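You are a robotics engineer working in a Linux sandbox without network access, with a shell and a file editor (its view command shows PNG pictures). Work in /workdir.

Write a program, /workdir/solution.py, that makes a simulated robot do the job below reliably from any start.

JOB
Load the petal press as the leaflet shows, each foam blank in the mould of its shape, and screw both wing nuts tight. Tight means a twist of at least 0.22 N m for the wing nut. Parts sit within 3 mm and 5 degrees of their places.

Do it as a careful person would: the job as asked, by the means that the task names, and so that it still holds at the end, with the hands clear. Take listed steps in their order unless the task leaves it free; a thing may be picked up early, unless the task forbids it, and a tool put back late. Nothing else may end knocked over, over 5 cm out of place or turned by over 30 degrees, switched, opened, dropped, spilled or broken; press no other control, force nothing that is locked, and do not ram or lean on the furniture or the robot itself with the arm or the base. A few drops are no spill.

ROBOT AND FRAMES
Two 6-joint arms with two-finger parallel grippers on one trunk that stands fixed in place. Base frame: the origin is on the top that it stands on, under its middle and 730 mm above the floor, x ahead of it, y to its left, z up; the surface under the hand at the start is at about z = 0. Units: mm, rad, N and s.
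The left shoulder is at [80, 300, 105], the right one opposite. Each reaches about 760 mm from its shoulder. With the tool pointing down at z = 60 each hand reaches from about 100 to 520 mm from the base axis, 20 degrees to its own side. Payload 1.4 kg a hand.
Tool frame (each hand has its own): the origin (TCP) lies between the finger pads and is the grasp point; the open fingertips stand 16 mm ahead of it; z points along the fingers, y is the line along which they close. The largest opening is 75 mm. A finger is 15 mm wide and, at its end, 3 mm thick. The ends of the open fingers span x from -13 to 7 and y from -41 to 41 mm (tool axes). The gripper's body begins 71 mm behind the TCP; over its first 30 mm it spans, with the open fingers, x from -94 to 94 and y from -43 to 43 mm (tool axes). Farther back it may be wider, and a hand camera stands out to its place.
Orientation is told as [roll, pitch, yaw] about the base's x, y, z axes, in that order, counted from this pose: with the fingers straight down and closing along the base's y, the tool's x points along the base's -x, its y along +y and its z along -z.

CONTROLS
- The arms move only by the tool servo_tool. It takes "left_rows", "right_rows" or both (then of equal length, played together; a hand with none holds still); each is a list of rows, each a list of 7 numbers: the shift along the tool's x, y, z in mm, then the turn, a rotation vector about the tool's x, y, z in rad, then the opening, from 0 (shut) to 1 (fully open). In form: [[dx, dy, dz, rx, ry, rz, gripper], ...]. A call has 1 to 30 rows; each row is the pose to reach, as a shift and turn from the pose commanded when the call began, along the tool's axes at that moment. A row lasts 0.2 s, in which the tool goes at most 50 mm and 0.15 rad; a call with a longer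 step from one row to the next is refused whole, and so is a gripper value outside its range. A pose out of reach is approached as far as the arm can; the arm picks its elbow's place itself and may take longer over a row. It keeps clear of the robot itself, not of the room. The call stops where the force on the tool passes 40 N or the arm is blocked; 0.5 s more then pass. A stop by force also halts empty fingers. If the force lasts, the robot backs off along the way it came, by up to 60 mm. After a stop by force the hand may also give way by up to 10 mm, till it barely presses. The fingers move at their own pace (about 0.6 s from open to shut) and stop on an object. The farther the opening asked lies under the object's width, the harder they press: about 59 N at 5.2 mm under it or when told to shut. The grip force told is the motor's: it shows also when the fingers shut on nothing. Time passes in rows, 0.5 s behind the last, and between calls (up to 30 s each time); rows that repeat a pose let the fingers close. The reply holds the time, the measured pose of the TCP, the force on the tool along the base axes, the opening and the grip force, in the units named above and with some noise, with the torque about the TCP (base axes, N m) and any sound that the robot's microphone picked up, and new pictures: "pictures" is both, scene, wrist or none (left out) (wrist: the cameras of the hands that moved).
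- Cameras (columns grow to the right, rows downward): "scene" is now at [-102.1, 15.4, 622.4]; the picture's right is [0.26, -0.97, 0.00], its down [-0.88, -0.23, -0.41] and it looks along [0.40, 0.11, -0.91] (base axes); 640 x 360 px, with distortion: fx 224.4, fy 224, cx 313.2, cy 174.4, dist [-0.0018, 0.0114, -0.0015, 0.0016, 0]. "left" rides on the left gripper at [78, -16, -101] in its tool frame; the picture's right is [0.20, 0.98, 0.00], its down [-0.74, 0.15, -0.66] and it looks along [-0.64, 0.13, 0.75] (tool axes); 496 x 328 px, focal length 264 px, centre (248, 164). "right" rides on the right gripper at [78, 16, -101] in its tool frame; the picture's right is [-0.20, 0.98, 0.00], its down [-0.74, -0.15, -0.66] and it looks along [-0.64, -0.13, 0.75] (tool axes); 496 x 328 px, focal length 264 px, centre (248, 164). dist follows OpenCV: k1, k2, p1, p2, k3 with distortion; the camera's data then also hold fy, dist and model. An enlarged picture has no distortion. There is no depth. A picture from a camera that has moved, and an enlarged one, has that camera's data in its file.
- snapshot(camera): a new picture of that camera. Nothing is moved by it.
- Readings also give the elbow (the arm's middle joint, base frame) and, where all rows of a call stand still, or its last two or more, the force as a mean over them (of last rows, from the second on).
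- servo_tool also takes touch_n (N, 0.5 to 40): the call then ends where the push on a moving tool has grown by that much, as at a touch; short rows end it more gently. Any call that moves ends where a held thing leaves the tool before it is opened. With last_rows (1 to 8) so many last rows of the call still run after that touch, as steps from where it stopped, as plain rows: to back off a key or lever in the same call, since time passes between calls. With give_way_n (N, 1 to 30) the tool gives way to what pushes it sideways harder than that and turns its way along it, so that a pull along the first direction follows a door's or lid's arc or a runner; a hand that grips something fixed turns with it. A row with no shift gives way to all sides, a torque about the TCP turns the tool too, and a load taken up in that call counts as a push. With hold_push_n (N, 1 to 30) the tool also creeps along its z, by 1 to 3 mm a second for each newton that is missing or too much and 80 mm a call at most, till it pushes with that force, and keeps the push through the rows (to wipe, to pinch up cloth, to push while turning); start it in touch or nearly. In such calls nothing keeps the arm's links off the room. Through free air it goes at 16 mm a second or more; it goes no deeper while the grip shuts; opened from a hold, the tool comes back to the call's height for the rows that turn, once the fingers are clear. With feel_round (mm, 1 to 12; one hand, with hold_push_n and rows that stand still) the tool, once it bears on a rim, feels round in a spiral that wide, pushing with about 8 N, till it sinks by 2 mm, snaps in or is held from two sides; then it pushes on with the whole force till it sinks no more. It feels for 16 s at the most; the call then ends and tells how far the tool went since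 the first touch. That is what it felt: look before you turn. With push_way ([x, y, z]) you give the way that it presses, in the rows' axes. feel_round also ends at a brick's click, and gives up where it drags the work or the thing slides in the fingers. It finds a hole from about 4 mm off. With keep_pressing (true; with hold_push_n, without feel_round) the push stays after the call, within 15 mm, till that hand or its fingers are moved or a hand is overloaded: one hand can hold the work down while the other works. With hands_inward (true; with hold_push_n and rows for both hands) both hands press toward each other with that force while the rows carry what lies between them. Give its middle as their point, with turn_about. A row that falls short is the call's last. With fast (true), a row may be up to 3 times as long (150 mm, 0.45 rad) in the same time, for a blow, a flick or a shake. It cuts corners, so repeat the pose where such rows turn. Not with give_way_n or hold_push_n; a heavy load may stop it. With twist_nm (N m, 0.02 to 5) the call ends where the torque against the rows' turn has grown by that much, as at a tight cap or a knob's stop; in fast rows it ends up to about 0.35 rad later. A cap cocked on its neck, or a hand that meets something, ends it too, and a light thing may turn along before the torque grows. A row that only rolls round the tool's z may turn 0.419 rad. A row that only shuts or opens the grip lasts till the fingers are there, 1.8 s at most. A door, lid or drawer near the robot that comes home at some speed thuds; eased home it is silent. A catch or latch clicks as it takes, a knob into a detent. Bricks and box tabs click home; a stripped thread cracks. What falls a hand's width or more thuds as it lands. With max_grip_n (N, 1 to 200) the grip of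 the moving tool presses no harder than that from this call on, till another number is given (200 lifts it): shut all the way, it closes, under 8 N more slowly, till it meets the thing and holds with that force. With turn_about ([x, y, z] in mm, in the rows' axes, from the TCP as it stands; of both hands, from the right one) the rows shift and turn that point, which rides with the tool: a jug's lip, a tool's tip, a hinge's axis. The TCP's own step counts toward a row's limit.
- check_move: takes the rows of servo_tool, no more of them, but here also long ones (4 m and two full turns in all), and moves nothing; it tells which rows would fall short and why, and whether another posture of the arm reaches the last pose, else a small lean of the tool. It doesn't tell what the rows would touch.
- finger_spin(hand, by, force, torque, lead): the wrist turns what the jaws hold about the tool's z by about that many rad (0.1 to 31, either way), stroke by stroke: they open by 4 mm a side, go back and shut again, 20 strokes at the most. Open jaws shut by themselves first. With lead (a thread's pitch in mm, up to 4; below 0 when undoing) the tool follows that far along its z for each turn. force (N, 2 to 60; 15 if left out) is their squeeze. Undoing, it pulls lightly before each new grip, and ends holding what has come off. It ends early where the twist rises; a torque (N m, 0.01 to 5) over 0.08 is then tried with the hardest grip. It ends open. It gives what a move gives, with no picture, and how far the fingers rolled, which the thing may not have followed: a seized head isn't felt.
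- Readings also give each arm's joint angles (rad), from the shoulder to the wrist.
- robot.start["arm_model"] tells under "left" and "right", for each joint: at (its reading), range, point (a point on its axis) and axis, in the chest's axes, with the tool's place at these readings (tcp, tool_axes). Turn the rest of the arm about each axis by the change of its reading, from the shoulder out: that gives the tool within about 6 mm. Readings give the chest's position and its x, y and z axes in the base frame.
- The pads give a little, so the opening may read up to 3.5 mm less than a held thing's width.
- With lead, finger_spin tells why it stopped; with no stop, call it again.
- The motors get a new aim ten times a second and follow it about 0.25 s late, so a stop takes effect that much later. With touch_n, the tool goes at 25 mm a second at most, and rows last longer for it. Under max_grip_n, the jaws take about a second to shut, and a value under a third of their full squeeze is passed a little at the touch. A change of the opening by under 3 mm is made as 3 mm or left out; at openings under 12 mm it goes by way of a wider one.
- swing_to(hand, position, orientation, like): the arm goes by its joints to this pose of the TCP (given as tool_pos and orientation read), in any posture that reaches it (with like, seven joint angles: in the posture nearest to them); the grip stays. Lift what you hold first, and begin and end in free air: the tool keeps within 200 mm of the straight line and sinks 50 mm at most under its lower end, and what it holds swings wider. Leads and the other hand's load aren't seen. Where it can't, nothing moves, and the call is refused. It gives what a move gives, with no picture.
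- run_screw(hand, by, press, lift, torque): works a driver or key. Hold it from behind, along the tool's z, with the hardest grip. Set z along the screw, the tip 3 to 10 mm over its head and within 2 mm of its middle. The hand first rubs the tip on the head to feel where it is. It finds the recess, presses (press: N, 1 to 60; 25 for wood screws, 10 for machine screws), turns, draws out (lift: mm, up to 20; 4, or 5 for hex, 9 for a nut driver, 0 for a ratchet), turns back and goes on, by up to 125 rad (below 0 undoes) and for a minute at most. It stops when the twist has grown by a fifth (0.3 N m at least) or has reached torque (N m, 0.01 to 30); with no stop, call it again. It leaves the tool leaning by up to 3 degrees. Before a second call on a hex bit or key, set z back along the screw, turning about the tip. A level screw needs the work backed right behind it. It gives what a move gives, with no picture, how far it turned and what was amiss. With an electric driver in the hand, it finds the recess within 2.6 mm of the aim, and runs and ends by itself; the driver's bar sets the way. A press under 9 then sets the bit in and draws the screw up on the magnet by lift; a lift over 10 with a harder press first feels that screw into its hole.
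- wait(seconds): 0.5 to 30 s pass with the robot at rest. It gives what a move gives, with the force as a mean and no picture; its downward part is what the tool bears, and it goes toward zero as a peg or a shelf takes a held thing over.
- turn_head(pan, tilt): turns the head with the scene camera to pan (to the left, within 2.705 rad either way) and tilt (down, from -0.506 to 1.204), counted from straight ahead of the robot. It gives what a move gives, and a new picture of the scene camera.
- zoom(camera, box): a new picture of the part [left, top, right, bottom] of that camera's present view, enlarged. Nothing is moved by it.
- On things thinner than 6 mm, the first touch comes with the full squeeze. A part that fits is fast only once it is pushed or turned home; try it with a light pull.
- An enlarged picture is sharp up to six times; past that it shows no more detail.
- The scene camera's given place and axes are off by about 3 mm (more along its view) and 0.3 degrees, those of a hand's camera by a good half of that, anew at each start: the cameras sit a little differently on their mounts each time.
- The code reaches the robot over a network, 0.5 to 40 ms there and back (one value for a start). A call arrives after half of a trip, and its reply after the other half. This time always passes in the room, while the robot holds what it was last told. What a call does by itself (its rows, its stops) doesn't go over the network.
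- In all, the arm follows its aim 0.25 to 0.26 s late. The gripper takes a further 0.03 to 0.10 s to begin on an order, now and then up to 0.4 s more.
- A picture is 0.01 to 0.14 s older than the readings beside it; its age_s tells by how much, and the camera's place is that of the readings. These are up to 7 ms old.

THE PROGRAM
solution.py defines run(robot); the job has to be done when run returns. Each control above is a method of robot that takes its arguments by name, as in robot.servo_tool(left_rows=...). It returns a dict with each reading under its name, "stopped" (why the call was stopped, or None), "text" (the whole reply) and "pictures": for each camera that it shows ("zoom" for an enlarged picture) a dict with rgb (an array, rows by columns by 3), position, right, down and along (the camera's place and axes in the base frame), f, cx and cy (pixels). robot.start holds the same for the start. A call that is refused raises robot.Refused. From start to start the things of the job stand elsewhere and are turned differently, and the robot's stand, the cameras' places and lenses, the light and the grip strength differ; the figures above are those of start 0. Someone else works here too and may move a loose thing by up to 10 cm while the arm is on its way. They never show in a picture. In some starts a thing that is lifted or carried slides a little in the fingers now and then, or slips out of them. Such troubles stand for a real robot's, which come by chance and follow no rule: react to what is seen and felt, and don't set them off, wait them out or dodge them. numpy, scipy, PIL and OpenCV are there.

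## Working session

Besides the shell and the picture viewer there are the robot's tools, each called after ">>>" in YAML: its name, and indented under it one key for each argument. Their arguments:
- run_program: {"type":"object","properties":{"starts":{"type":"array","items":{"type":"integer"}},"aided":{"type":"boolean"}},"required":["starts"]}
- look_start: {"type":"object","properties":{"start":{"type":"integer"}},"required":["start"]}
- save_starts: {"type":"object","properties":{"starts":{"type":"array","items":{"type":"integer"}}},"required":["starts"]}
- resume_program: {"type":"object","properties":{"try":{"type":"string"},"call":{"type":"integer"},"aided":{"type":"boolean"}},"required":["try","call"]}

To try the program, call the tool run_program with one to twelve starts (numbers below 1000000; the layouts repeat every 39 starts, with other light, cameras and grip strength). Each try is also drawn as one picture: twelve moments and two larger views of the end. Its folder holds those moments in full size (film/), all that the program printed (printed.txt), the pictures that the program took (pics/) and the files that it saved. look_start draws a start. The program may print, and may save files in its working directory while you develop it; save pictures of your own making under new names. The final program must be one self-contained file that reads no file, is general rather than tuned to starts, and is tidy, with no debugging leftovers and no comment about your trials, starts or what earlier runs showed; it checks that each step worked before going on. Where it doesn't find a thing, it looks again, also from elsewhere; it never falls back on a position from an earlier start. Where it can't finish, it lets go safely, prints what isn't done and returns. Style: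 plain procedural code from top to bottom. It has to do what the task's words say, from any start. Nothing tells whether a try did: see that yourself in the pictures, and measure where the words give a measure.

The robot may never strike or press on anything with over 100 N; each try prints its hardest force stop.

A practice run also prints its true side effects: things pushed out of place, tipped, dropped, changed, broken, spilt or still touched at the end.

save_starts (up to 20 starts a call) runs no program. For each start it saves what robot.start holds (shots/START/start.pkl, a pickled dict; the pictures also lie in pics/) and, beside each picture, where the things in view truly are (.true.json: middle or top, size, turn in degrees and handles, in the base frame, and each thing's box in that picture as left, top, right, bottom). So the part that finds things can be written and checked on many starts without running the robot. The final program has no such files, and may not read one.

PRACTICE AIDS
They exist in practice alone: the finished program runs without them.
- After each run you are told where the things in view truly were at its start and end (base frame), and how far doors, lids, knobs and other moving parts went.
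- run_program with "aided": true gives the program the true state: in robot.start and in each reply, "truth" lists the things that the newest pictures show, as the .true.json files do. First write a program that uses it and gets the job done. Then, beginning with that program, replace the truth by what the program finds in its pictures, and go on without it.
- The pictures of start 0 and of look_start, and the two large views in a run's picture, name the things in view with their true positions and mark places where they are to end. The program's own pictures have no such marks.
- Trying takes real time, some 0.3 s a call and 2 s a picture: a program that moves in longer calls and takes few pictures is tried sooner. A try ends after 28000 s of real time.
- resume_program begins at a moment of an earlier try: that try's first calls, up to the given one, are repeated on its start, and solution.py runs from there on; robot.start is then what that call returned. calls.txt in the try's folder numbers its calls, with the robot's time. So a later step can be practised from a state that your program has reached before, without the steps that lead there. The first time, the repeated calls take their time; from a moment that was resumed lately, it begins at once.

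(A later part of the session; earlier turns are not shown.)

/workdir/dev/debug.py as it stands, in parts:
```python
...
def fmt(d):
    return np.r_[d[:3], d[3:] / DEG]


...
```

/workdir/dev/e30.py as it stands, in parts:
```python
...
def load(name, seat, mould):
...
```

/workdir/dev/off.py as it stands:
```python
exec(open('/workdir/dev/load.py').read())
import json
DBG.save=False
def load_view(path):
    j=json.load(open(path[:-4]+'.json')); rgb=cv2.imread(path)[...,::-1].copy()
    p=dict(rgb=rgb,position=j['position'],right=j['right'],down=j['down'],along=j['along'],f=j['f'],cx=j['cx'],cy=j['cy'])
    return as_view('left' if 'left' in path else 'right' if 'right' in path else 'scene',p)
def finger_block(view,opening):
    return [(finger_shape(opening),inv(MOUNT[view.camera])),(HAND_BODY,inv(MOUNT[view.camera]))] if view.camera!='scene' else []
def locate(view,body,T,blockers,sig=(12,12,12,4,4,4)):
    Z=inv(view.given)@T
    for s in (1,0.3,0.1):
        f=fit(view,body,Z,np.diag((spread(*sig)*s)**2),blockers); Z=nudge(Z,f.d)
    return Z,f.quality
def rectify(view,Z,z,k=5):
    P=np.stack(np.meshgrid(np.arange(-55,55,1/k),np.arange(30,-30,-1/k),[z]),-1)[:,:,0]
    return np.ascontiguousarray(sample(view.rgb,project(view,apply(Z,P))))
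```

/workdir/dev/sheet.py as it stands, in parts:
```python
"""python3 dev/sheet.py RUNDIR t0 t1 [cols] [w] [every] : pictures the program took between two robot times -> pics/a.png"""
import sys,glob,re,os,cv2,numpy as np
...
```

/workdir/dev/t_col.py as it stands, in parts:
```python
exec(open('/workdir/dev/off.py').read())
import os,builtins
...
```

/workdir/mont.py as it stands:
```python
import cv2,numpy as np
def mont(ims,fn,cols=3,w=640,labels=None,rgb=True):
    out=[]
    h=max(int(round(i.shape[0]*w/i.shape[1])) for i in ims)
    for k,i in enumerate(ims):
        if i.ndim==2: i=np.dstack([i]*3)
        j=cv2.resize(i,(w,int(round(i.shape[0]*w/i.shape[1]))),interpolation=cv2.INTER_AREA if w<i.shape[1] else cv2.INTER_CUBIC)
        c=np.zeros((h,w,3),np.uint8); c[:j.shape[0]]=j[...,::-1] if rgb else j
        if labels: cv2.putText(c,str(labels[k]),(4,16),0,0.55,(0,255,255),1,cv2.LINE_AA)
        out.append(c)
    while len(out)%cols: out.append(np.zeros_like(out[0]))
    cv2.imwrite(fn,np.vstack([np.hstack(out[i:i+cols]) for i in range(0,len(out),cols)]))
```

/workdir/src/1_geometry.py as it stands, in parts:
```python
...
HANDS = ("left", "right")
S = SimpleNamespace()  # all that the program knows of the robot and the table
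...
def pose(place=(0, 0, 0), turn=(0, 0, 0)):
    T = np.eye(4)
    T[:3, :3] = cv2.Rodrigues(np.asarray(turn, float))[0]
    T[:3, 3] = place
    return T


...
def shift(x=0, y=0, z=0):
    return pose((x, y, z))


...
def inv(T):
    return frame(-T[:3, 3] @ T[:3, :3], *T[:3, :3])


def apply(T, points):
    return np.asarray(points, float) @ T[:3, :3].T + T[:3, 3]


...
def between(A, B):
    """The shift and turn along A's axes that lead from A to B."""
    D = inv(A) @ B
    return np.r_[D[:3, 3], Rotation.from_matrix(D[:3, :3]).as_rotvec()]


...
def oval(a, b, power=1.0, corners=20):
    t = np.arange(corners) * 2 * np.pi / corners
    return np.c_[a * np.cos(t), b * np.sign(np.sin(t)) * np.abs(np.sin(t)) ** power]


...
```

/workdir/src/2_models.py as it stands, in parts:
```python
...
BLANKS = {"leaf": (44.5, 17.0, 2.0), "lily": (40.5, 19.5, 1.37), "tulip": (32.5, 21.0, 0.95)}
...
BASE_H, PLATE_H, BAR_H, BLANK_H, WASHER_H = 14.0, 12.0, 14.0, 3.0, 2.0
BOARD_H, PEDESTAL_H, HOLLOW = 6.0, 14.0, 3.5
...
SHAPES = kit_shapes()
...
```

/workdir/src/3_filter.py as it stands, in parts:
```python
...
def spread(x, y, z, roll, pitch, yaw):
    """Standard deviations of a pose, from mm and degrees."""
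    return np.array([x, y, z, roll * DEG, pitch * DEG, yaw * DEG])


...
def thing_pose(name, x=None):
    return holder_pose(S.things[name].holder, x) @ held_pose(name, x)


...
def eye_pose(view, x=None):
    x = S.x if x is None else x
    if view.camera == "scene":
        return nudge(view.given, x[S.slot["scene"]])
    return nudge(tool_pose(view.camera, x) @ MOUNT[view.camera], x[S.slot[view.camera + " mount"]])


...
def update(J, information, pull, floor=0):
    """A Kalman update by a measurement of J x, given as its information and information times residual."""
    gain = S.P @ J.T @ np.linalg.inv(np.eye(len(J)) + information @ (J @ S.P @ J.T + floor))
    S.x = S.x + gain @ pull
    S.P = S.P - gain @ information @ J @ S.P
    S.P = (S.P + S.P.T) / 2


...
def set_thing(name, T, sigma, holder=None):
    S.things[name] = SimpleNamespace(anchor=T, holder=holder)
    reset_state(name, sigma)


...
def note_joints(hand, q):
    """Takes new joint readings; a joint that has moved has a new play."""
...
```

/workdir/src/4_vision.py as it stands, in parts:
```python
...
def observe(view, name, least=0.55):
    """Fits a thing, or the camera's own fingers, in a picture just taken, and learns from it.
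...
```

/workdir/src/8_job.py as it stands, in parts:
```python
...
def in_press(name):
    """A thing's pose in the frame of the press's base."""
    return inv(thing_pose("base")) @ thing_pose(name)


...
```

```bash
cd /workdir && cat src/7_handling.py
```

```text
# ---------------------------------------------------------------- looking with the hands

def close_up(hand, name):
    """An enlarged picture of a small thing from a hand's camera; None for a larger thing."""
    if kind_of(name) in ("nut", "washer"):
        return zoom(hand, apply(thing_pose(name), 2.2 * SHAPES[name].points - (0, 0, 15)))
    return None


def viewpoints(hand, target, distance):
    """The postures in which a hand's camera has the target in front of it, clear of the fingers."""
    world, found = obstacles(hand), []
    outward = np.arctan2(*(target - ARM_FOOT[hand])[1::-1])
    ahead = apply(MOUNT[hand], np.array([0, -0.22, 0.975]) * distance)
    for roll, lean, side in product((0, -40, 40, -80, 80), (0, -30, -15, 15, 30, 45), (0, -20, 20)):
        T = (pose(target, (0, 0, outward)) @ turn(y=-lean * DEG) @ turn(x=side * DEG) @ turn(z=roll * DEG)
             @ DOWN @ pose(-ahead))
        q = joints_for(hand, T)
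        steep = (target - apply(T, MOUNT[hand][:3, 3]))[2] < -0.6 * distance
        if steep and joint_room(q) > 4 * DEG and clearance(hand, q, world) > 28:
            found.append(q)
    return found


def calibrate(name, hand, count=4):
    """Learns an arm's errors by looking at a thing from postures that differ as much as they can."""
    centre = apply(thing_pose(name), SHAPES[name].points.mean(axis=0) * 0.6)
    postures = [q for distance in (230, 290) for q in viewpoints(hand, centre, distance)]
    used, seen = [], 0
    while postures and seen < count and len(used) < 2 * count:
        if used:
            postures.sort(key=lambda q: min(norm((q - u) * (2, 2, 2, 1, 2, 1)) for u in used))
        else:
            postures.sort(key=lambda q: abs(q[5]) + abs(q[4]) + abs(q[1:4].sum() - 2.8), reverse=True)
        used.append(postures.pop())
        travel(hand, used[-1], hold=3)
        view = snapshot(hand)
        if len(used) <= 2:
            observe(view, "fingers")
        seen += bool(observe(view, name, 0.62))
    if not seen:
        del S.things[name]
        raise Setback(f"the {hand} hand doesn't see the {name}")


# ---------------------------------------------------------------- choosing grasps

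def tool_on(along, depth, lean):
    """The tool with its fingertips at (along, 0, depth), its camera toward +x and leaning down by so many degrees."""
    tips = shift(along, 0, depth + 6 * abs(np.sin(lean * DEG)))
    return tips @ turn(y=lean * DEG) @ turn(x=np.pi) @ shift(z=-FINGERTIP)


@lru_cache(maxsize=None)
def grasps(kind):
    """The tool's poses on a thing, each with its cost. They close across its y, or on the ends of a nut's hub."""
    if kind == "plate":
        return [(tool_on(x, 1.5, lean), abs(x - 40) / 25 + abs(lean) / 15)
                for x, lean in product(range(-70, 71, 10), (0, 12, -12, 24, -24, 35))]
    if kind == "nut":
        by_wings = [(shift(z=15.5) @ turn(y=lean * DEG) @ turn(x=np.pi) @ shift(z=7.5 - FINGERTIP), abs(lean) / 20)
                    for lean in (0, 12, -12, 24, -24, 35, -35)]
        by_hub = [(shift(z=6.5) @ turn(z=side * lean * DEG) @ turn(y=(tilt - 90) * DEG) @ turn(z=side * np.pi / 2)
                   @ shift(z=0.5 - FINGERTIP), max((lean - 8) / 10, (8 - lean) / 6) + abs(tilt) / 4)
                  for lean, tilt, side in product((8, -2, 20, 32, -12), (0, 10, -10), (1, -1))]
        return by_wings + by_hub
    return [(tool_on(0, -3 - 6 * abs(np.sin(lean * DEG)) * (kind == "washer"), lean), abs(lean) / 10)
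            for lean in (0, 8, -8, 12, 16, -16, 19, 22, -22, 28, 35, -35)]


def holds(hand, name, grasp):
    """Whether the fingers have stopped at the width that this grasp should give."""
    if on_ends(grasp):
        return abs(S.arms[hand].opening - HUB_H) < 2.2
    least = {"plate": 0.85, "blank": 0.6, "washer": 0.85, "nut": 0.94}[kind_of(name)]
    return least * grip_width(name) < S.arms[hand].opening < grip_width(name) + 4


def same_poses(name, T):
    """The poses in which a thing looks as it does at T."""
    count = 12 if kind_of(name) == "washer" else 2
    return [T @ turn(z=2 * np.pi * k / count) for k in range(count)]


def strain(hand, poses, opening, world, leeway=0.0):
    """How poorly the tool fits at these poses: 0 with room to spare, infinite if not at all."""
    spare, clear, body = np.inf, np.inf, hand_shape(hand, opening)
    for T in poses:
        spare = min(spare, joint_room(joints_for(hand, T)) / DEG + leeway)
        heights = apply(T, body.corners)[:, 2] + np.where(body.corners[:, 2] > -50, 12, -BOARD_H)
        clear = min(clear, heights.min() + leeway)
        if spare < 1.5 or clear < 3:
            return np.inf
    clear = min(clear, *(room(body, T, world) + leeway for T in poses))
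    mishaps = sum(4 / (1 + norm(between(poses[0], T) / spread(15, 15, 15, 8, 8, 8)) ** 2)
                  for each, T in S.mishaps if each == hand)
    return np.inf if clear < 2.5 else 10 * np.exp(-(spare - 1.5) / 2.5) + 10 * np.exp(-(clear - 2.5) / 2.5) + mishaps


def easiest(hand, name, T, grasp, rises, world, leeway=0.0):
    """The least strain of a grasp on a thing at T and at these heights above, and the same pose that gives it."""
    lifts = [shift(z=max(rise, 4 * (kind_of(name) in FLAT))) for rise in rises]  # fingertips may stand on what bears it
    return min(((strain(hand, [lift @ same @ grasp for lift in lifts], open_width(name, grasp), world, leeway), same)
                for same in same_poses(name, T)), key=lambda option: option[0])


def present_way(name):
    """The way in which a thing is held, at the cost of the grasp that is most like it."""
    grasp = inv(held_pose(name))
    cost = min(grasps(kind_of(name)), key=lambda option: norm(between(grasp, option[0]) * (1, 1, 1, 60, 60, 60)))[1]
    return SimpleNamespace(hand=S.things[name].holder, grasp=grasp, cost=cost)


def ways_at(name, poses, rises, only=None):
    """The hands and grasps that can hold a thing at one of these poses, cheapest first."""
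    found, world = [], obstacles(ignored=name)
    options = [(only.hand, (only.grasp, only.cost))] if only else product(HANDS, grasps(kind_of(name)))
    for hand, (grasp, cost) in options:
        effort, same = min((easiest(hand, name, T, grasp, rises, world, 1.5 * bool(only)) for T in poses),
                           key=lambda option: option[0])
        found.append(SimpleNamespace(hand=hand, grasp=grasp, pose=same, cost=cost + effort))
    return sorted([way for way in found if np.isfinite(way.cost)], key=lambda way: way.cost)


def best_way(name, T, ways, world):
    """Of these ways, the cheapest one that can also hold the thing at T: its whole cost, the way and the same pose."""
    best = (np.inf, None, None)
    for way in ways:
        if way.cost < best[0]:
            effort, same = easiest(way.hand, name, T, way.grasp, (0, 20), world)
            best = min(best, (way.cost + effort, way, same), key=lambda option: option[0])
    return best


def free_places(name, world):
    """Poses at which a thing can be laid down between the arms, each with its price, cheapest first."""
    spread_out = SHAPES[name].points[::3] * (1.1, 1.25, 0)
    found, random = [], np.random.default_rng(0)
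    for x, y, yaw in random.uniform((80, -220, 0), (340, 260, 2 * np.pi), (900, 3)):
        T = pose((x, y, 0), (0, 0, yaw))
        heights = at_points(S.ground, apply(T, spread_out)[None])
        if np.isnan(heights).mean() > 0.15:
            continue
        uneven = np.nanmax(heights) - np.nanmin(heights) > 1
        T = shift(z=np.nanmax(heights)) @ T
        clear = room(SHAPES[name], T, world)
        if clear > 10 and (kind_of(name) == "plate" or not uneven):
            found.append((T, 3 * uneven + 10 * np.isnan(heights).mean() + (30 - clear) / 8 + max(170 - x, 0) / 30))
    return sorted(found, key=lambda place: place[1])


def best_relay(name, takes, ways, world):
    """Where one of the takes can lay a thing down so that one of the ways can take it up:
    the whole cost, that take and the pose."""
    best, takes = (np.inf, None, None), [way for way in takes if not on_ends(way.grasp)]
    for count, (T, price) in enumerate(free_places(name, world) if takes else ()):
        if best[0] < takes[0].cost + ways[0].cost + 1.5 + count / 15:
            break
        onward = best_way(name, T, ways[:30], world)[0]
        if price + onward + takes[0].cost < best[0]:
            cost, way, same = best_way(name, T, takes[:30], world)
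            best = min(best, (price + onward + cost, way, same), key=lambda option: option[0])
    return best


def best_meeting(name, giver, ways, world):
    """The pose in the air at which the other hand can best take a thing over: the cost, its grasp and that pose."""
    taker, best, random = other_hand(giver.hand), (np.inf, None, None), np.random.default_rng(0)
    for way in sorted(ways, key=lambda each: each.cost + 10 * (each.hand != taker))[:4]:
        for x, y, z, yaw, lean in random.uniform((220, -120, 170, -np.pi, -1.3), (400, 120, 280, np.pi, 1.3), (500, 5)):
            tool = pose((x, y, z), (0, 0, yaw)) @ turn(y=lean) @ DOWN
            for T in same_poses(name, tool @ inv(way.grasp)):
                held = T @ giver.grasp
                cost = way.cost + abs(lean) + z / 100
                cost += strain(giver.hand, [held, held @ shift(z=-50)], open_width(name), world)
                if cost < best[0]:
                    around = world + [placed(*part) for part in limbs(giver.hand, joints_for(giver.hand, held), 20)]
                    cost += strain(taker, [shift(z=rise) @ tool for rise in (0, 24, 60)], open_width(name), around)
                    best = min(best, (cost, way.grasp, T), key=lambda option: option[0])
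    return best


# ---------------------------------------------------------------- taking and putting

GRIP_FORCE = {"plate": 200, "blank": 4, "washer": 15, "nut": 30}
SHOVE = 42  # how far a thing is pushed at a time


def turn_anchor(name, D):
    """Renames a thing's axes by a turn D that leaves its shape the same."""
    F = np.eye(len(S.x))
    F[np.ix_(S.slot[name], S.slot[name])] = block_diag(D[:3, :3].T, D[:3, :3].T)
    S.things[name].anchor = S.things[name].anchor @ D
    S.x, S.P = F @ S.x, F @ S.P @ F.T


def approach(hand, T, height, *asides):
    """Goes above a tool pose, or as near to that as the arm gets, shifted by one of the asides to have it in view."""
    world = obstacles(hand)
    for rise, aside in product((height, 0.6 * height, 0.3 * height), (*asides, (0, 0, 0))):
        q = leaning_joints(hand, shift(z=rise) @ T @ pose(aside), 25)
        if q is not None and clearance(hand, q, world) > 6:
            return travel(hand, q)
    return travel(hand, np.clip(joints_for(hand, shift(z=0.5 * height) @ T), JOINT_LOW, JOINT_HIGH))


def rise(hand, height, step=15):
    q = leaning_joints(hand, shift(z=height) @ tool_pose(hand), 20)
    straight(hand, shift(z=height) @ tool_pose(hand) if q is None else tool_at(hand, q), step)


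def sight(hand, name):
    """Measures a thing where it lies. If it isn't there, it is forgotten, unless this picture shows where it is."""
    seen = observe(close_up(hand, name) or snapshot(hand), name, 0.45 if kind_of(name) == "nut" else 0.55)
    if seen is False and not carried(other_hand(hand)):
        del S.things[name]
        recognise(table_map([snapshot(hand)]), hand, name)
        raise Setback(f"the {name} isn't where it was")


def look_at_load(hand, name):
    """Measures how a thing sits in the fingers, where it may have slid."""
    for doubt in (spread(0.4, 0.1, 0.4, 0.3, 0.7, 0.3), stray(name) / 3):
        loosen(name, doubt)
        if observe(close_up(hand, name) or snapshot(hand), name, 0.45):
            return True
    return False


def on_pedestal(name):
    return name in S.pedestals and norm(between(S.pedestals[name][1], thing_pose(name))[:3]) < 10


def give_up_grasp(hand, name, grasp):
    S.mishaps.append((hand, thing_pose(name) @ grasp))
    set_grip(hand, open_width(name, grasp), 3, max_grip_n=200)
    rise(hand, 40)
    loosen(name, spread(5, 5, 2, 3, 3, 8))
    raise Setback(f"the fingers have missed the {name}")


def take(hand, name, grasp):
    """Measures a thing where it lies or where the other hand holds it out, grips it and gets it free."""
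    arm, giver, T = S.arms[hand], S.things[name].holder, thing_pose(name)
    turn_anchor(name, inv(T) @ easiest(hand, name, T, grasp, (0, 20), obstacles(hand, name))[1])
    arm.grip = open_width(name, grasp) / FULL_OPENING
    approach(hand, thing_pose(name) @ grasp, 70, (25, 0, 0))
    sight(hand, name)
    if np.isinf(easiest(hand, name, thing_pose(name), grasp, (0,), obstacles(hand, name), 1.5)[0]):
        raise Setback(f"the {name} needs another grasp")
    for height, step in ((24, 25), (3, 9)):
        straight(hand, shift(z=height) @ thing_pose(name) @ grasp, step)
        sight(hand, name)
    fallen = kind_of(name) in FLAT and not on_pedestal(name)
    for lift in (2.3,) if fallen else (0, 2.5):  # fingertips that rub on what bears the thing hold the arm back
        goal = shift(z=lift) @ thing_pose(name) @ grasp
        miss = align(hand, goal, (0, 0, FINGERTIP), spread(1.3, 1.3, 1.2, 2, 2, 2), 5)
        if miss < 1.7:
            break
    if miss > 6:
        give_up_grasp(hand, name, grasp)
    if name in BLANKS:  # the light grip that foam needs would stall where the fingertips rub
        set_grip(hand, 0.87 * grip_width(name))
    set_grip(hand, 0, 3, max_grip_n=GRIP_FORCE[kind_of(name)])
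    print(f"   gripped {name}: {arm.opening:.1f} of {grip_width(name):.1f}, {S.reply[hand + '_gripper_force']} N")  #D
    if not holds(hand, name, grasp):
        give_up_grasp(hand, name, grasp)
    attach(name, hand)
    arm.holding = arm.opening
    loosen(name, spread(1.5, 3, 1.5, 2, 2, 3))
    if kind_of(name) == "nut":
        loosen(name, spread(0, 0, 0, 7, 3, 3))
    else:
        insist(lambda x: (held_pose(name, x) @ grasp)[1, [3, 0, 2]], (0.4, DEG, 1.5 * DEG), name)
    if giver in HANDS:
        set_grip(giver, S.arms[giver].opening + 16, 3, max_grip_n=200)
        straight(giver, tool_pose(giver) @ shift(z=-50), 10)
        park(giver)
    else:
        rise(hand, 25, 8)
    look_at_load(hand, name)
    print("   held", fmt(between(inv(grasp), held_pose(name))))  #D


def hand_over(name, ways):
    """Holds a thing out to the other hand, which takes it in one of these ways."""
    giver = present_way(name)
    cost, grasp, T = best_meeting(name, giver, ways, obstacles(ignored=name))
    print("   meeting", cost, T is not None and (T[:3, 3], T[:3, 2], fmt(between(turn(x=np.pi), grasp))))  #D
    if np.isinf(cost):
        raise Setback(f"the {name} can't be handed over")
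    travel(giver.hand, joints_for(giver.hand, T @ giver.grasp))
    look_at_load(giver.hand, name)
    take(other_hand(giver.hand), name, grasp)


def release(hand, name, holder=None):
    """Opens the fingers; the thing may shift as it comes to rest."""
    attach(name, holder)
    set_grip(hand, open_width(name), 3, max_grip_n=200)
    loosen(name, spread(2, 2, 2, 4, 2, 3))


def put_down(hand, name, T):
    approach(hand, T @ inv(held_pose(name)), 35)
    look_at_load(hand, name)
    straight(hand, shift(z=4) @ T @ inv(held_pose(name)), 10)
    straight(hand, shift(z=-2) @ T @ inv(held_pose(name)), 3, learn=False)
    release(hand, name)
    rise(hand, 45)
    sight(hand, name)


def set_aside(hand):
    """Lays down what a hand is holding at the first free place in reach: level if it can, else as it hangs."""
    name = carried(hand)
    if name:
        world, way, hanging = obstacles(ignored=name), present_way(name), DOWN @ held_pose(name)
        hanging[:3, 3] = 0, 0, hanging[2, 3] + max(FINGERTIP, *-apply(hanging, SHAPES[name].corners)[:, 2])
        rests = [hanging] if on_ends(way.grasp) else [pose(), hanging]
        places = (best_way(name, T @ rest, [way], world) for rest in rests for T, _ in free_places(name, world))
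        place = next((same for cost, _, same in places if np.isfinite(cost)), None)
        if place is not None:
            put_down(hand, name, place)


def pushed(name, touch, step):
    """Where a thing ends when a fingertip that sticks to it at this point takes a step."""
    T, points = thing_pose(name), SHAPES[name].points
    gyration = points.var(axis=0).sum() / 2
    for k in range(6):
        middle = apply(T, points.mean(axis=0))
        lever = (touch + step * k / 6 - middle) * (1, 1, 0)
        slide = (gyration * step + (lever @ step) * lever) / (gyration + lever @ lever) / 6
        T = pose(middle + slide, np.cross(lever, slide) / gyration) @ pose(-middle) @ T
    return T


def awkwardness(name, T, world):
    """How hard a thing is to take at T, and how far that is from where the arms work best."""
    ways = ways_at(name, [T], (0, 20))
    crowded = max(3 - room(SHAPES[name], T, world), 0)
    points = apply(T, SHAPES[name].points)
    stubbed = np.mean(at_points(S.ground, points[None]) > points[:, 2].min() + 4)
    remote = norm(T[:2, 3] - (250, np.clip(T[1, 3], -250, 250)))
    return min([40] + [way.cost for way in ways]) + remote / 10 + crowded + 30 * stubbed


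def best_shove(name):
    """The hand that can best push a thing to a better place with its shut fingers, and their poses; or None."""
    T, points, world, around = thing_pose(name), SHAPES[name].points, obstacles(ignored=name), obstacles()
    best, plan = awkwardness(name, T, world) + 3, None
    for way, aside in product(np.arange(0, 360, 22.5) * DEG, (0, -0.6, 0.6) if kind_of(name) == "plate" else (0,)):
        line = pose(apply(T, points.mean(axis=0)) * (1, 1, 0), (0, 0, way))
        ahead, across, up = apply(inv(line) @ T, points).T
        lane = np.abs(across - aside * across.max()) < 10
        height = 0.65 * up[lane].min() + 0.35 * up[lane].max() - 1.5
        touch = apply(line, (ahead[lane].min(), aside * across.max(), height))
        left = None
        for hand, lean, side, roll in product(HANDS, (0, 15, 30, 45, -20), (0, 25, -25), (0, 45, -45, 90, -90)):
            cost = (abs(lean) + abs(side)) / 20
            tool = (pose(touch, (0, 0, np.arctan2(*(touch - ARM_FOOT[hand])[1::-1]))) @ turn(y=-lean * DEG)
                    @ turn(x=side * DEG) @ turn(z=roll * DEG) @ DOWN @ shift(z=-FINGERTIP))
            poses = [pose(length * line[:3, 0] + (0, 0, rise)) @ tool
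                     for length, rise in ((-14, 20), (-14, 0), (SHOVE, 0))]
            if cost + (left or 0) < best:
                cost += strain(hand, poses[:2], 0, around, 1.5) / 2 + strain(hand, poses[2:], 0, world, 1.5) / 2
                if left is None and np.isfinite(cost):
                    left = awkwardness(name, pushed(name, touch, SHOVE * line[:3, 0]), world)
                if cost + (left or 0) < best:
                    best, plan = cost + left, (hand, poses)
    print("   shove", best, plan and (plan[0], plan[1][1][:3, 3], plan[1][2][:3, 3], plan[1][1][:3, 2]))  #D
    return plan


def shove(name, hand, poses):
    """Pushes a thing along the table and finds it again. The poses go with the thing as it is seen from nearby."""
    S.arms[hand].grip, planned = 0.0, thing_pose(name)
    approach(hand, poses[0], 15)
    sight(hand, name)
    for T in poses:
        straight(hand, pose((thing_pose(name) - planned)[:3, 3]) @ T, 7, learn=False)
    rise(hand, 35)
    if not find(name):
        raise Setback(f"the {name} isn't to be found")


def fetch(name, seats, rises):
    """Takes a thing up so that it can be held at one of the seats, if need be after laying it down elsewhere or
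    handing it over. Gives the hand and that seat."""
    ways = ways_at(name, seats, rises)
    for _ in range(8 if ways else 0):
        world, held = obstacles(ignored=name), S.things[name].holder in HANDS
        if held:
            takes = [present_way(name)]
            way = next(iter(ways_at(name, seats, rises, takes[0])), None)
            cost = way.cost if way else np.inf
        else:
            cost, way, _ = best_way(name, thing_pose(name), ways, world)
            takes = ways_at(name, [thing_pose(name)], (0, 20))
        detour, first, place = best_relay(name, takes if cost > 9 + ways[0].cost else [], ways, world)
        print(f"   plan {name}: {len(ways)} ways from {ways[0].cost:.1f}, direct {cost:.1f}, relay {detour:.1f}")  #D
        push = None if held or takes and takes[0].cost < 26 else best_shove(name)
        if push:
            shove(name, *push)
        elif not takes:
            break
        elif not held:
            if np.isinf(min(cost, detour)):
                way = min(takes, key=lambda each: each.cost + 6 * (each.hand == ways[0].hand))
            elif detour + 5 < cost:
                way = first
            print("   way", way.hand, fmt(between(turn(x=np.pi), way.grasp)))  #D
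            take(way.hand, name, way.grasp)
        elif np.isinf(min(cost, detour)):
            hand_over(name, ways)
        elif detour + 5 < cost:
            print("   relay", place[:3, 3], heading(place) / DEG)  #D
            put_down(first.hand, name, place)
        else:
            return way.hand, way.pose
    raise Setback(f"the {name} is out of reach")
```

```bash
cd /workdir && cat dev/load.py && cat > dev/t_in.py <<'EOF'
exec(open('/workdir/dev/off.py').read())
import glob, copy, sys
_print = builtins.print
def print(*a): pass
def replay(path, method):
    name, mould, hand, seat, truth, record = pickle.load(open(path, 'rb'))
    vars(S).update(copy.deepcopy(record[0][2]))
    def views():
        for arms, view, _ in record:
            for h in HANDS: note_joints(h, arms[h].q)
            S.arms = copy.deepcopy(arms)
            yield copy.deepcopy(view)
    out = method(name, mould, hand, seat, views())
    inside = abs(truth[0][2] - (seat[2, 3] - 2)) < 1.1 and truth[2] < 1.5
    return inside, name, out
def multi(name, mould, hand, seat, views):
    out = []
    for k, view in enumerate(views):
        observe(view, "base"); observe(view, mould)
        if k == 0:
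            set_thing(name, in_press(mould) @ shift(z=PLATE_H - HOLLOW / 2), spread(2, 2, 2, 3, 3, 4), "base")
        ok = observe(view, name)
        D = inv(thing_pose(mould)) @ thing_pose(name)
        z = apply(D, SHAPES[name].corners[SHAPES[name].corners[:, 2] < 1])[:, 2]
        out.append(f"{'+' if ok else '-'} z {D[2,3]:5.1f} top {z.max():5.1f}")
    return " | ".join(out) + f"  {fmt(between(pose(), D))}"
if __name__ == "offline" and len(sys.argv) > 1:
    rows = [(*replay(p, globals()[sys.argv[1]]), p[9:]) for p in sorted(glob.glob('runs/061_start*/check_*.pkl'))]
    for r in sorted(rows): _print(int(r[0]), f"{r[1]:5}", r[2], r[3].split('/')[0])
EOF
python3 dev/t_in.py multi
```

```text
import glob
__name__='offline'
exec(''.join(open(f).read() for f in sorted(glob.glob('/workdir/src/[1-9]*.py')))+open('/workdir/dev/debug.py').read())
import sys; sys.path.insert(0,'/workdir'); sys.path.insert(0,'/workdir/dev')
from mont import mont
1 leaf  + z   9.2 top  10.5 | + z   8.5 top  10.1 | + z   8.4 top  10.1  [ 1.11  1.38  8.45 -0.26  2.14 -1.5 ] start62
1 leaf  + z   9.6 top  11.1 | + z   9.6 top  10.4 | + z   9.6 top  10.6 | + z   9.6 top  10.7  [ 1.63  1.54  9.59  0.54  1.37 -1.21] start20
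1 leaf  + z   9.7 top  10.5 | + z   9.4 top  10.1 | + z   9.4 top  10.2 | + z   9.4 top  10.2  [ 0.58  1.1   9.41  0.92  1.08 -0.27] start59
1 leaf  + z  10.0 top  10.7 | + z   8.8 top   9.2 | + z   8.8 top   9.2 | + z   8.9 top   9.3  [-0.57 -0.59  8.87  0.43  0.57 -2.36] start61
1 leaf  + z  10.3 top  11.0 | + z   9.7 top  10.6 | + z   9.8 top  10.7  [-0.59 -0.76  9.76  0.74  1.26 -2.26] start67
1 leaf  + z  10.3 top  12.2 | + z   9.1 top  10.1 | + z   9.1 top  10.1  [0.37 0.38 9.15 2.24 1.17 2.93] start63
1 leaf  + z  10.3 top  12.2 | + z  10.5 top  13.5 | + z  10.4 top  13.5 | + z  10.9 top  14.2  [ 2.12  0.95 10.87 -3.76  4.27 -0.77] start65
1 leaf  + z  10.5 top  12.1 | + z  11.5 top  14.0 | + z  11.1 top  13.9 | + z  11.0 top  13.7  [ 2.85  1.02 10.98 -1.55  3.48 -0.88] start66
1 leaf  + z  10.6 top  10.8 | + z   9.7 top  10.8  [-0.32 -0.48  9.72  0.99  1.38 -1.75] start68
1 leaf  + z  10.6 top  12.4 | + z  11.6 top  13.9 | + z  12.1 top  14.5 | + z  12.1 top  14.4  [ 2.89  0.05 12.08 -2.32  3.05 -0.04] start69
1 leaf  + z  10.8 top  11.0 | + z  11.0 top  11.4 | + z  10.3 top  11.0 | + z  10.3 top  11.3  [ 0.03 -0.38 10.28  1.01  1.3  -0.38] start64
1 leaf  + z  10.8 top  13.1 | + z   8.9 top  11.3 | + z   9.4 top  11.7 | + z   9.4 top  11.7  [ 1.65 -0.8   9.42  0.85  2.96  2.28] start60
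1 lily  + z   9.1 top   9.2 | + z   9.0 top   9.0 | + z   8.9 top   8.9 | + z   8.9 top   8.9  [ 1.54  0.69  8.88  0.05  0.01 -1.33] start60
1 lily  + z   9.4 top   9.5 | + z   8.4 top   8.5 | + z   8.5 top   8.6 | + z   8.5 top   8.7  [-0.11  1.06  8.51  0.41  0.13  0.13] start61
1 lily  + z   9.4 top   9.5 | + z   8.8 top   9.1 | + z   8.8 top   8.9 | + z   8.7 top   8.8  [-0.64 -0.57  8.69  0.32  0.11  2.01] start20
1 lily  + z   9.4 top   9.6 | + z   9.2 top   9.4 | + z   9.1 top   9.3 | + z   9.1 top   9.3  [ 0.35  0.01  9.13 -0.23  0.25  2.77] start63
1 lily  + z   9.6 top   9.7 | + z   8.6 top   8.8 | + z   8.6 top   8.9 | + z   8.6 top   8.9  [ 0.1   0.92  8.64  0.65  0.12 -0.18] start64
1 lily  + z   9.6 top   9.8 | + z   9.4 top   9.4 | + z   9.2 top   9.2 | + z   9.2 top   9.2  [ 0.96 -0.87  9.17 -0.14 -0.09  1.6 ] start67
1 lily  + z   9.7 top   9.8 | + z   8.6 top   8.9 | + z   8.6 top   8.9 | + z   8.7 top   8.9  [-1.22  0.64  8.66  0.69  0.23  0.41] start68
1 lily  + z   9.7 top   9.8 | + z   9.3 top   9.5 | + z   9.2 top   9.3 | + z   9.1 top   9.2  [ 0.15 -0.85  9.12  0.04  0.12 -0.42] start59
1 lily  + z   9.7 top   9.9 | + z   9.3 top   9.5 | + z   9.2 top   9.4 | + z   9.2 top   9.4  [-0.32  0.18  9.18 -0.19  0.25  3.56] start62
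1 lily  + z   9.8 top   9.9 | + z   8.9 top   9.1 | + z   8.9 top   9.1 | + z   8.9 top   9.1  [ 0.28  0.97  8.87 -0.4   0.32  0.03] start69
1 lily  + z   9.8 top  10.0 | + z   9.5 top   9.5 | + z   9.1 top   9.3 | + z   9.1 top   9.2  [-1.53  0.88  9.1   0.23  0.18  2.1 ] start66
1 lily  + z  10.3 top  10.4 | + z   9.3 top   9.6 | + z   9.3 top   9.6 | + z   9.3 top   9.6  [-0.82  0.3   9.3   0.72  0.31 -1.23] start65
1 tulip + z   9.8 top  10.0 | + z   9.7 top  10.0 | + z   9.4 top   9.8 | + z   9.3 top   9.7  [ 0.61  0.7   9.29 -0.11  0.69 -0.01] start69
1 tulip + z   9.9 top  10.0 | + z   8.6 top   8.7 | + z   8.8 top   8.8 | + z   8.8 top   8.9  [ 0.04  0.86  8.77 -0.02  0.22  0.46] start60
1 tulip + z   9.9 top  10.0 | + z   8.7 top   8.7 | + z   8.7 top   8.9 | + z   8.8 top   8.9  [ 0.09  0.78  8.76 -0.08  0.24 -0.26] start61
1 tulip + z  10.1 top  10.6 | + z   9.5 top   9.7 | + z   9.1 top   9.3 | + z   9.2 top   9.3  [ 0.09  0.02  9.24 -0.15 -0.04 -5.28] start20
1 tulip + z  10.2 top  10.4 | + z   9.1 top   9.4 | + z   9.1 top   9.5 | + z   9.1 top   9.5  [ 0.11  1.05  9.07 -0.74  0.59  0.36] start62
1 tulip + z  10.2 top  10.5 | + z   9.2 top   9.8 | + z   9.1 top   9.7 | + z   8.9 top   9.6  [ 0.06  0.81  8.94 -0.51  1.11 -0.09] start63
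1 tulip + z  10.3 top  10.8 | + z   8.3 top   8.6 | + z   8.4 top   8.6 | + z   8.6 top   8.8  [-0.04 -0.6   8.63  0.28 -0.14 -3.12] start68
1 tulip + z  10.4 top  10.6 | + z   9.5 top  10.0 | + z   9.6 top  10.0 | + z   9.6 top   9.9  [ 0.51 -0.81  9.57 -0.42  0.5  -0.58] start66
1 tulip + z  10.4 top  10.6 | + z   9.7 top   9.9 | + z   9.1 top   9.4 | + z   9.0 top   9.3  [ 0.17  0.05  9.01 -0.84  0.23 -3.33] start59
1 tulip + z  10.4 top  11.0 | + z   8.6 top   8.9 | + z   8.7 top   8.9 | + z   8.8 top   8.9  [-0.54 -0.33  8.8   0.18 -0.24 -4.64] start64
1 tulip + z  10.8 top  11.1 | + z   9.8 top  10.1 | + z   9.4 top   9.6 | + z   9.4 top   9.7  [-2.   -0.49  9.43  0.58 -0.18 -3.4 ] start67
1 tulip + z  10.9 top  11.3 | + z  10.6 top  12.3 | + z  10.7 top  12.3 | + z  10.4 top  12.2  [ 0.17 -0.75 10.37 -4.75 -0.84 -1.59] start65
```

```bash
cd /workdir && cat > dev/t_in2.py <<'EOF'
exec(open('/workdir/dev/t_in.py').read().split('if __name__')[0])
def strip(name, mould, hand, seat, views):
    ims = []
    for k, view in enumerate(views):
        observe(view, "base"); observe(view, mould)
        Z = inv(eye_pose(view)) @ thing_pose(mould)
        im = rectify(view, Z, PLATE_H, 4)
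        a, b, p = BLANKS[name]
        for x, y in oval(a + 1, b + 1, p, 60): cv2.circle(im, (int((x + 55) * 4), int((30 - y) * 4)), 1, (255, 0, 255), -1)
        e = inv(Z)[:3, 3]; cv2.putText(im, str(e.round(0)), (3, 12), 0, 0.45, (255, 255, 255))
        ims.append(im)
    while len(ims) < 4: ims.append(ims[0] * 0)
    return np.hstack(ims)
rows = [replay(p, strip)[2] for a in sys.argv[1:] for p in sorted(glob.glob(a))]
cv2.imwrite('pics/a.png', np.vstack(rows)[..., ::-1])
EOF
python3 dev/t_in2.py runs/061_start6[569]/check_leaf_1.pkl runs/061_start65/check_tulip_1.pkl runs/061_start20/check_l*.pkl
```

```text
(no output)
```

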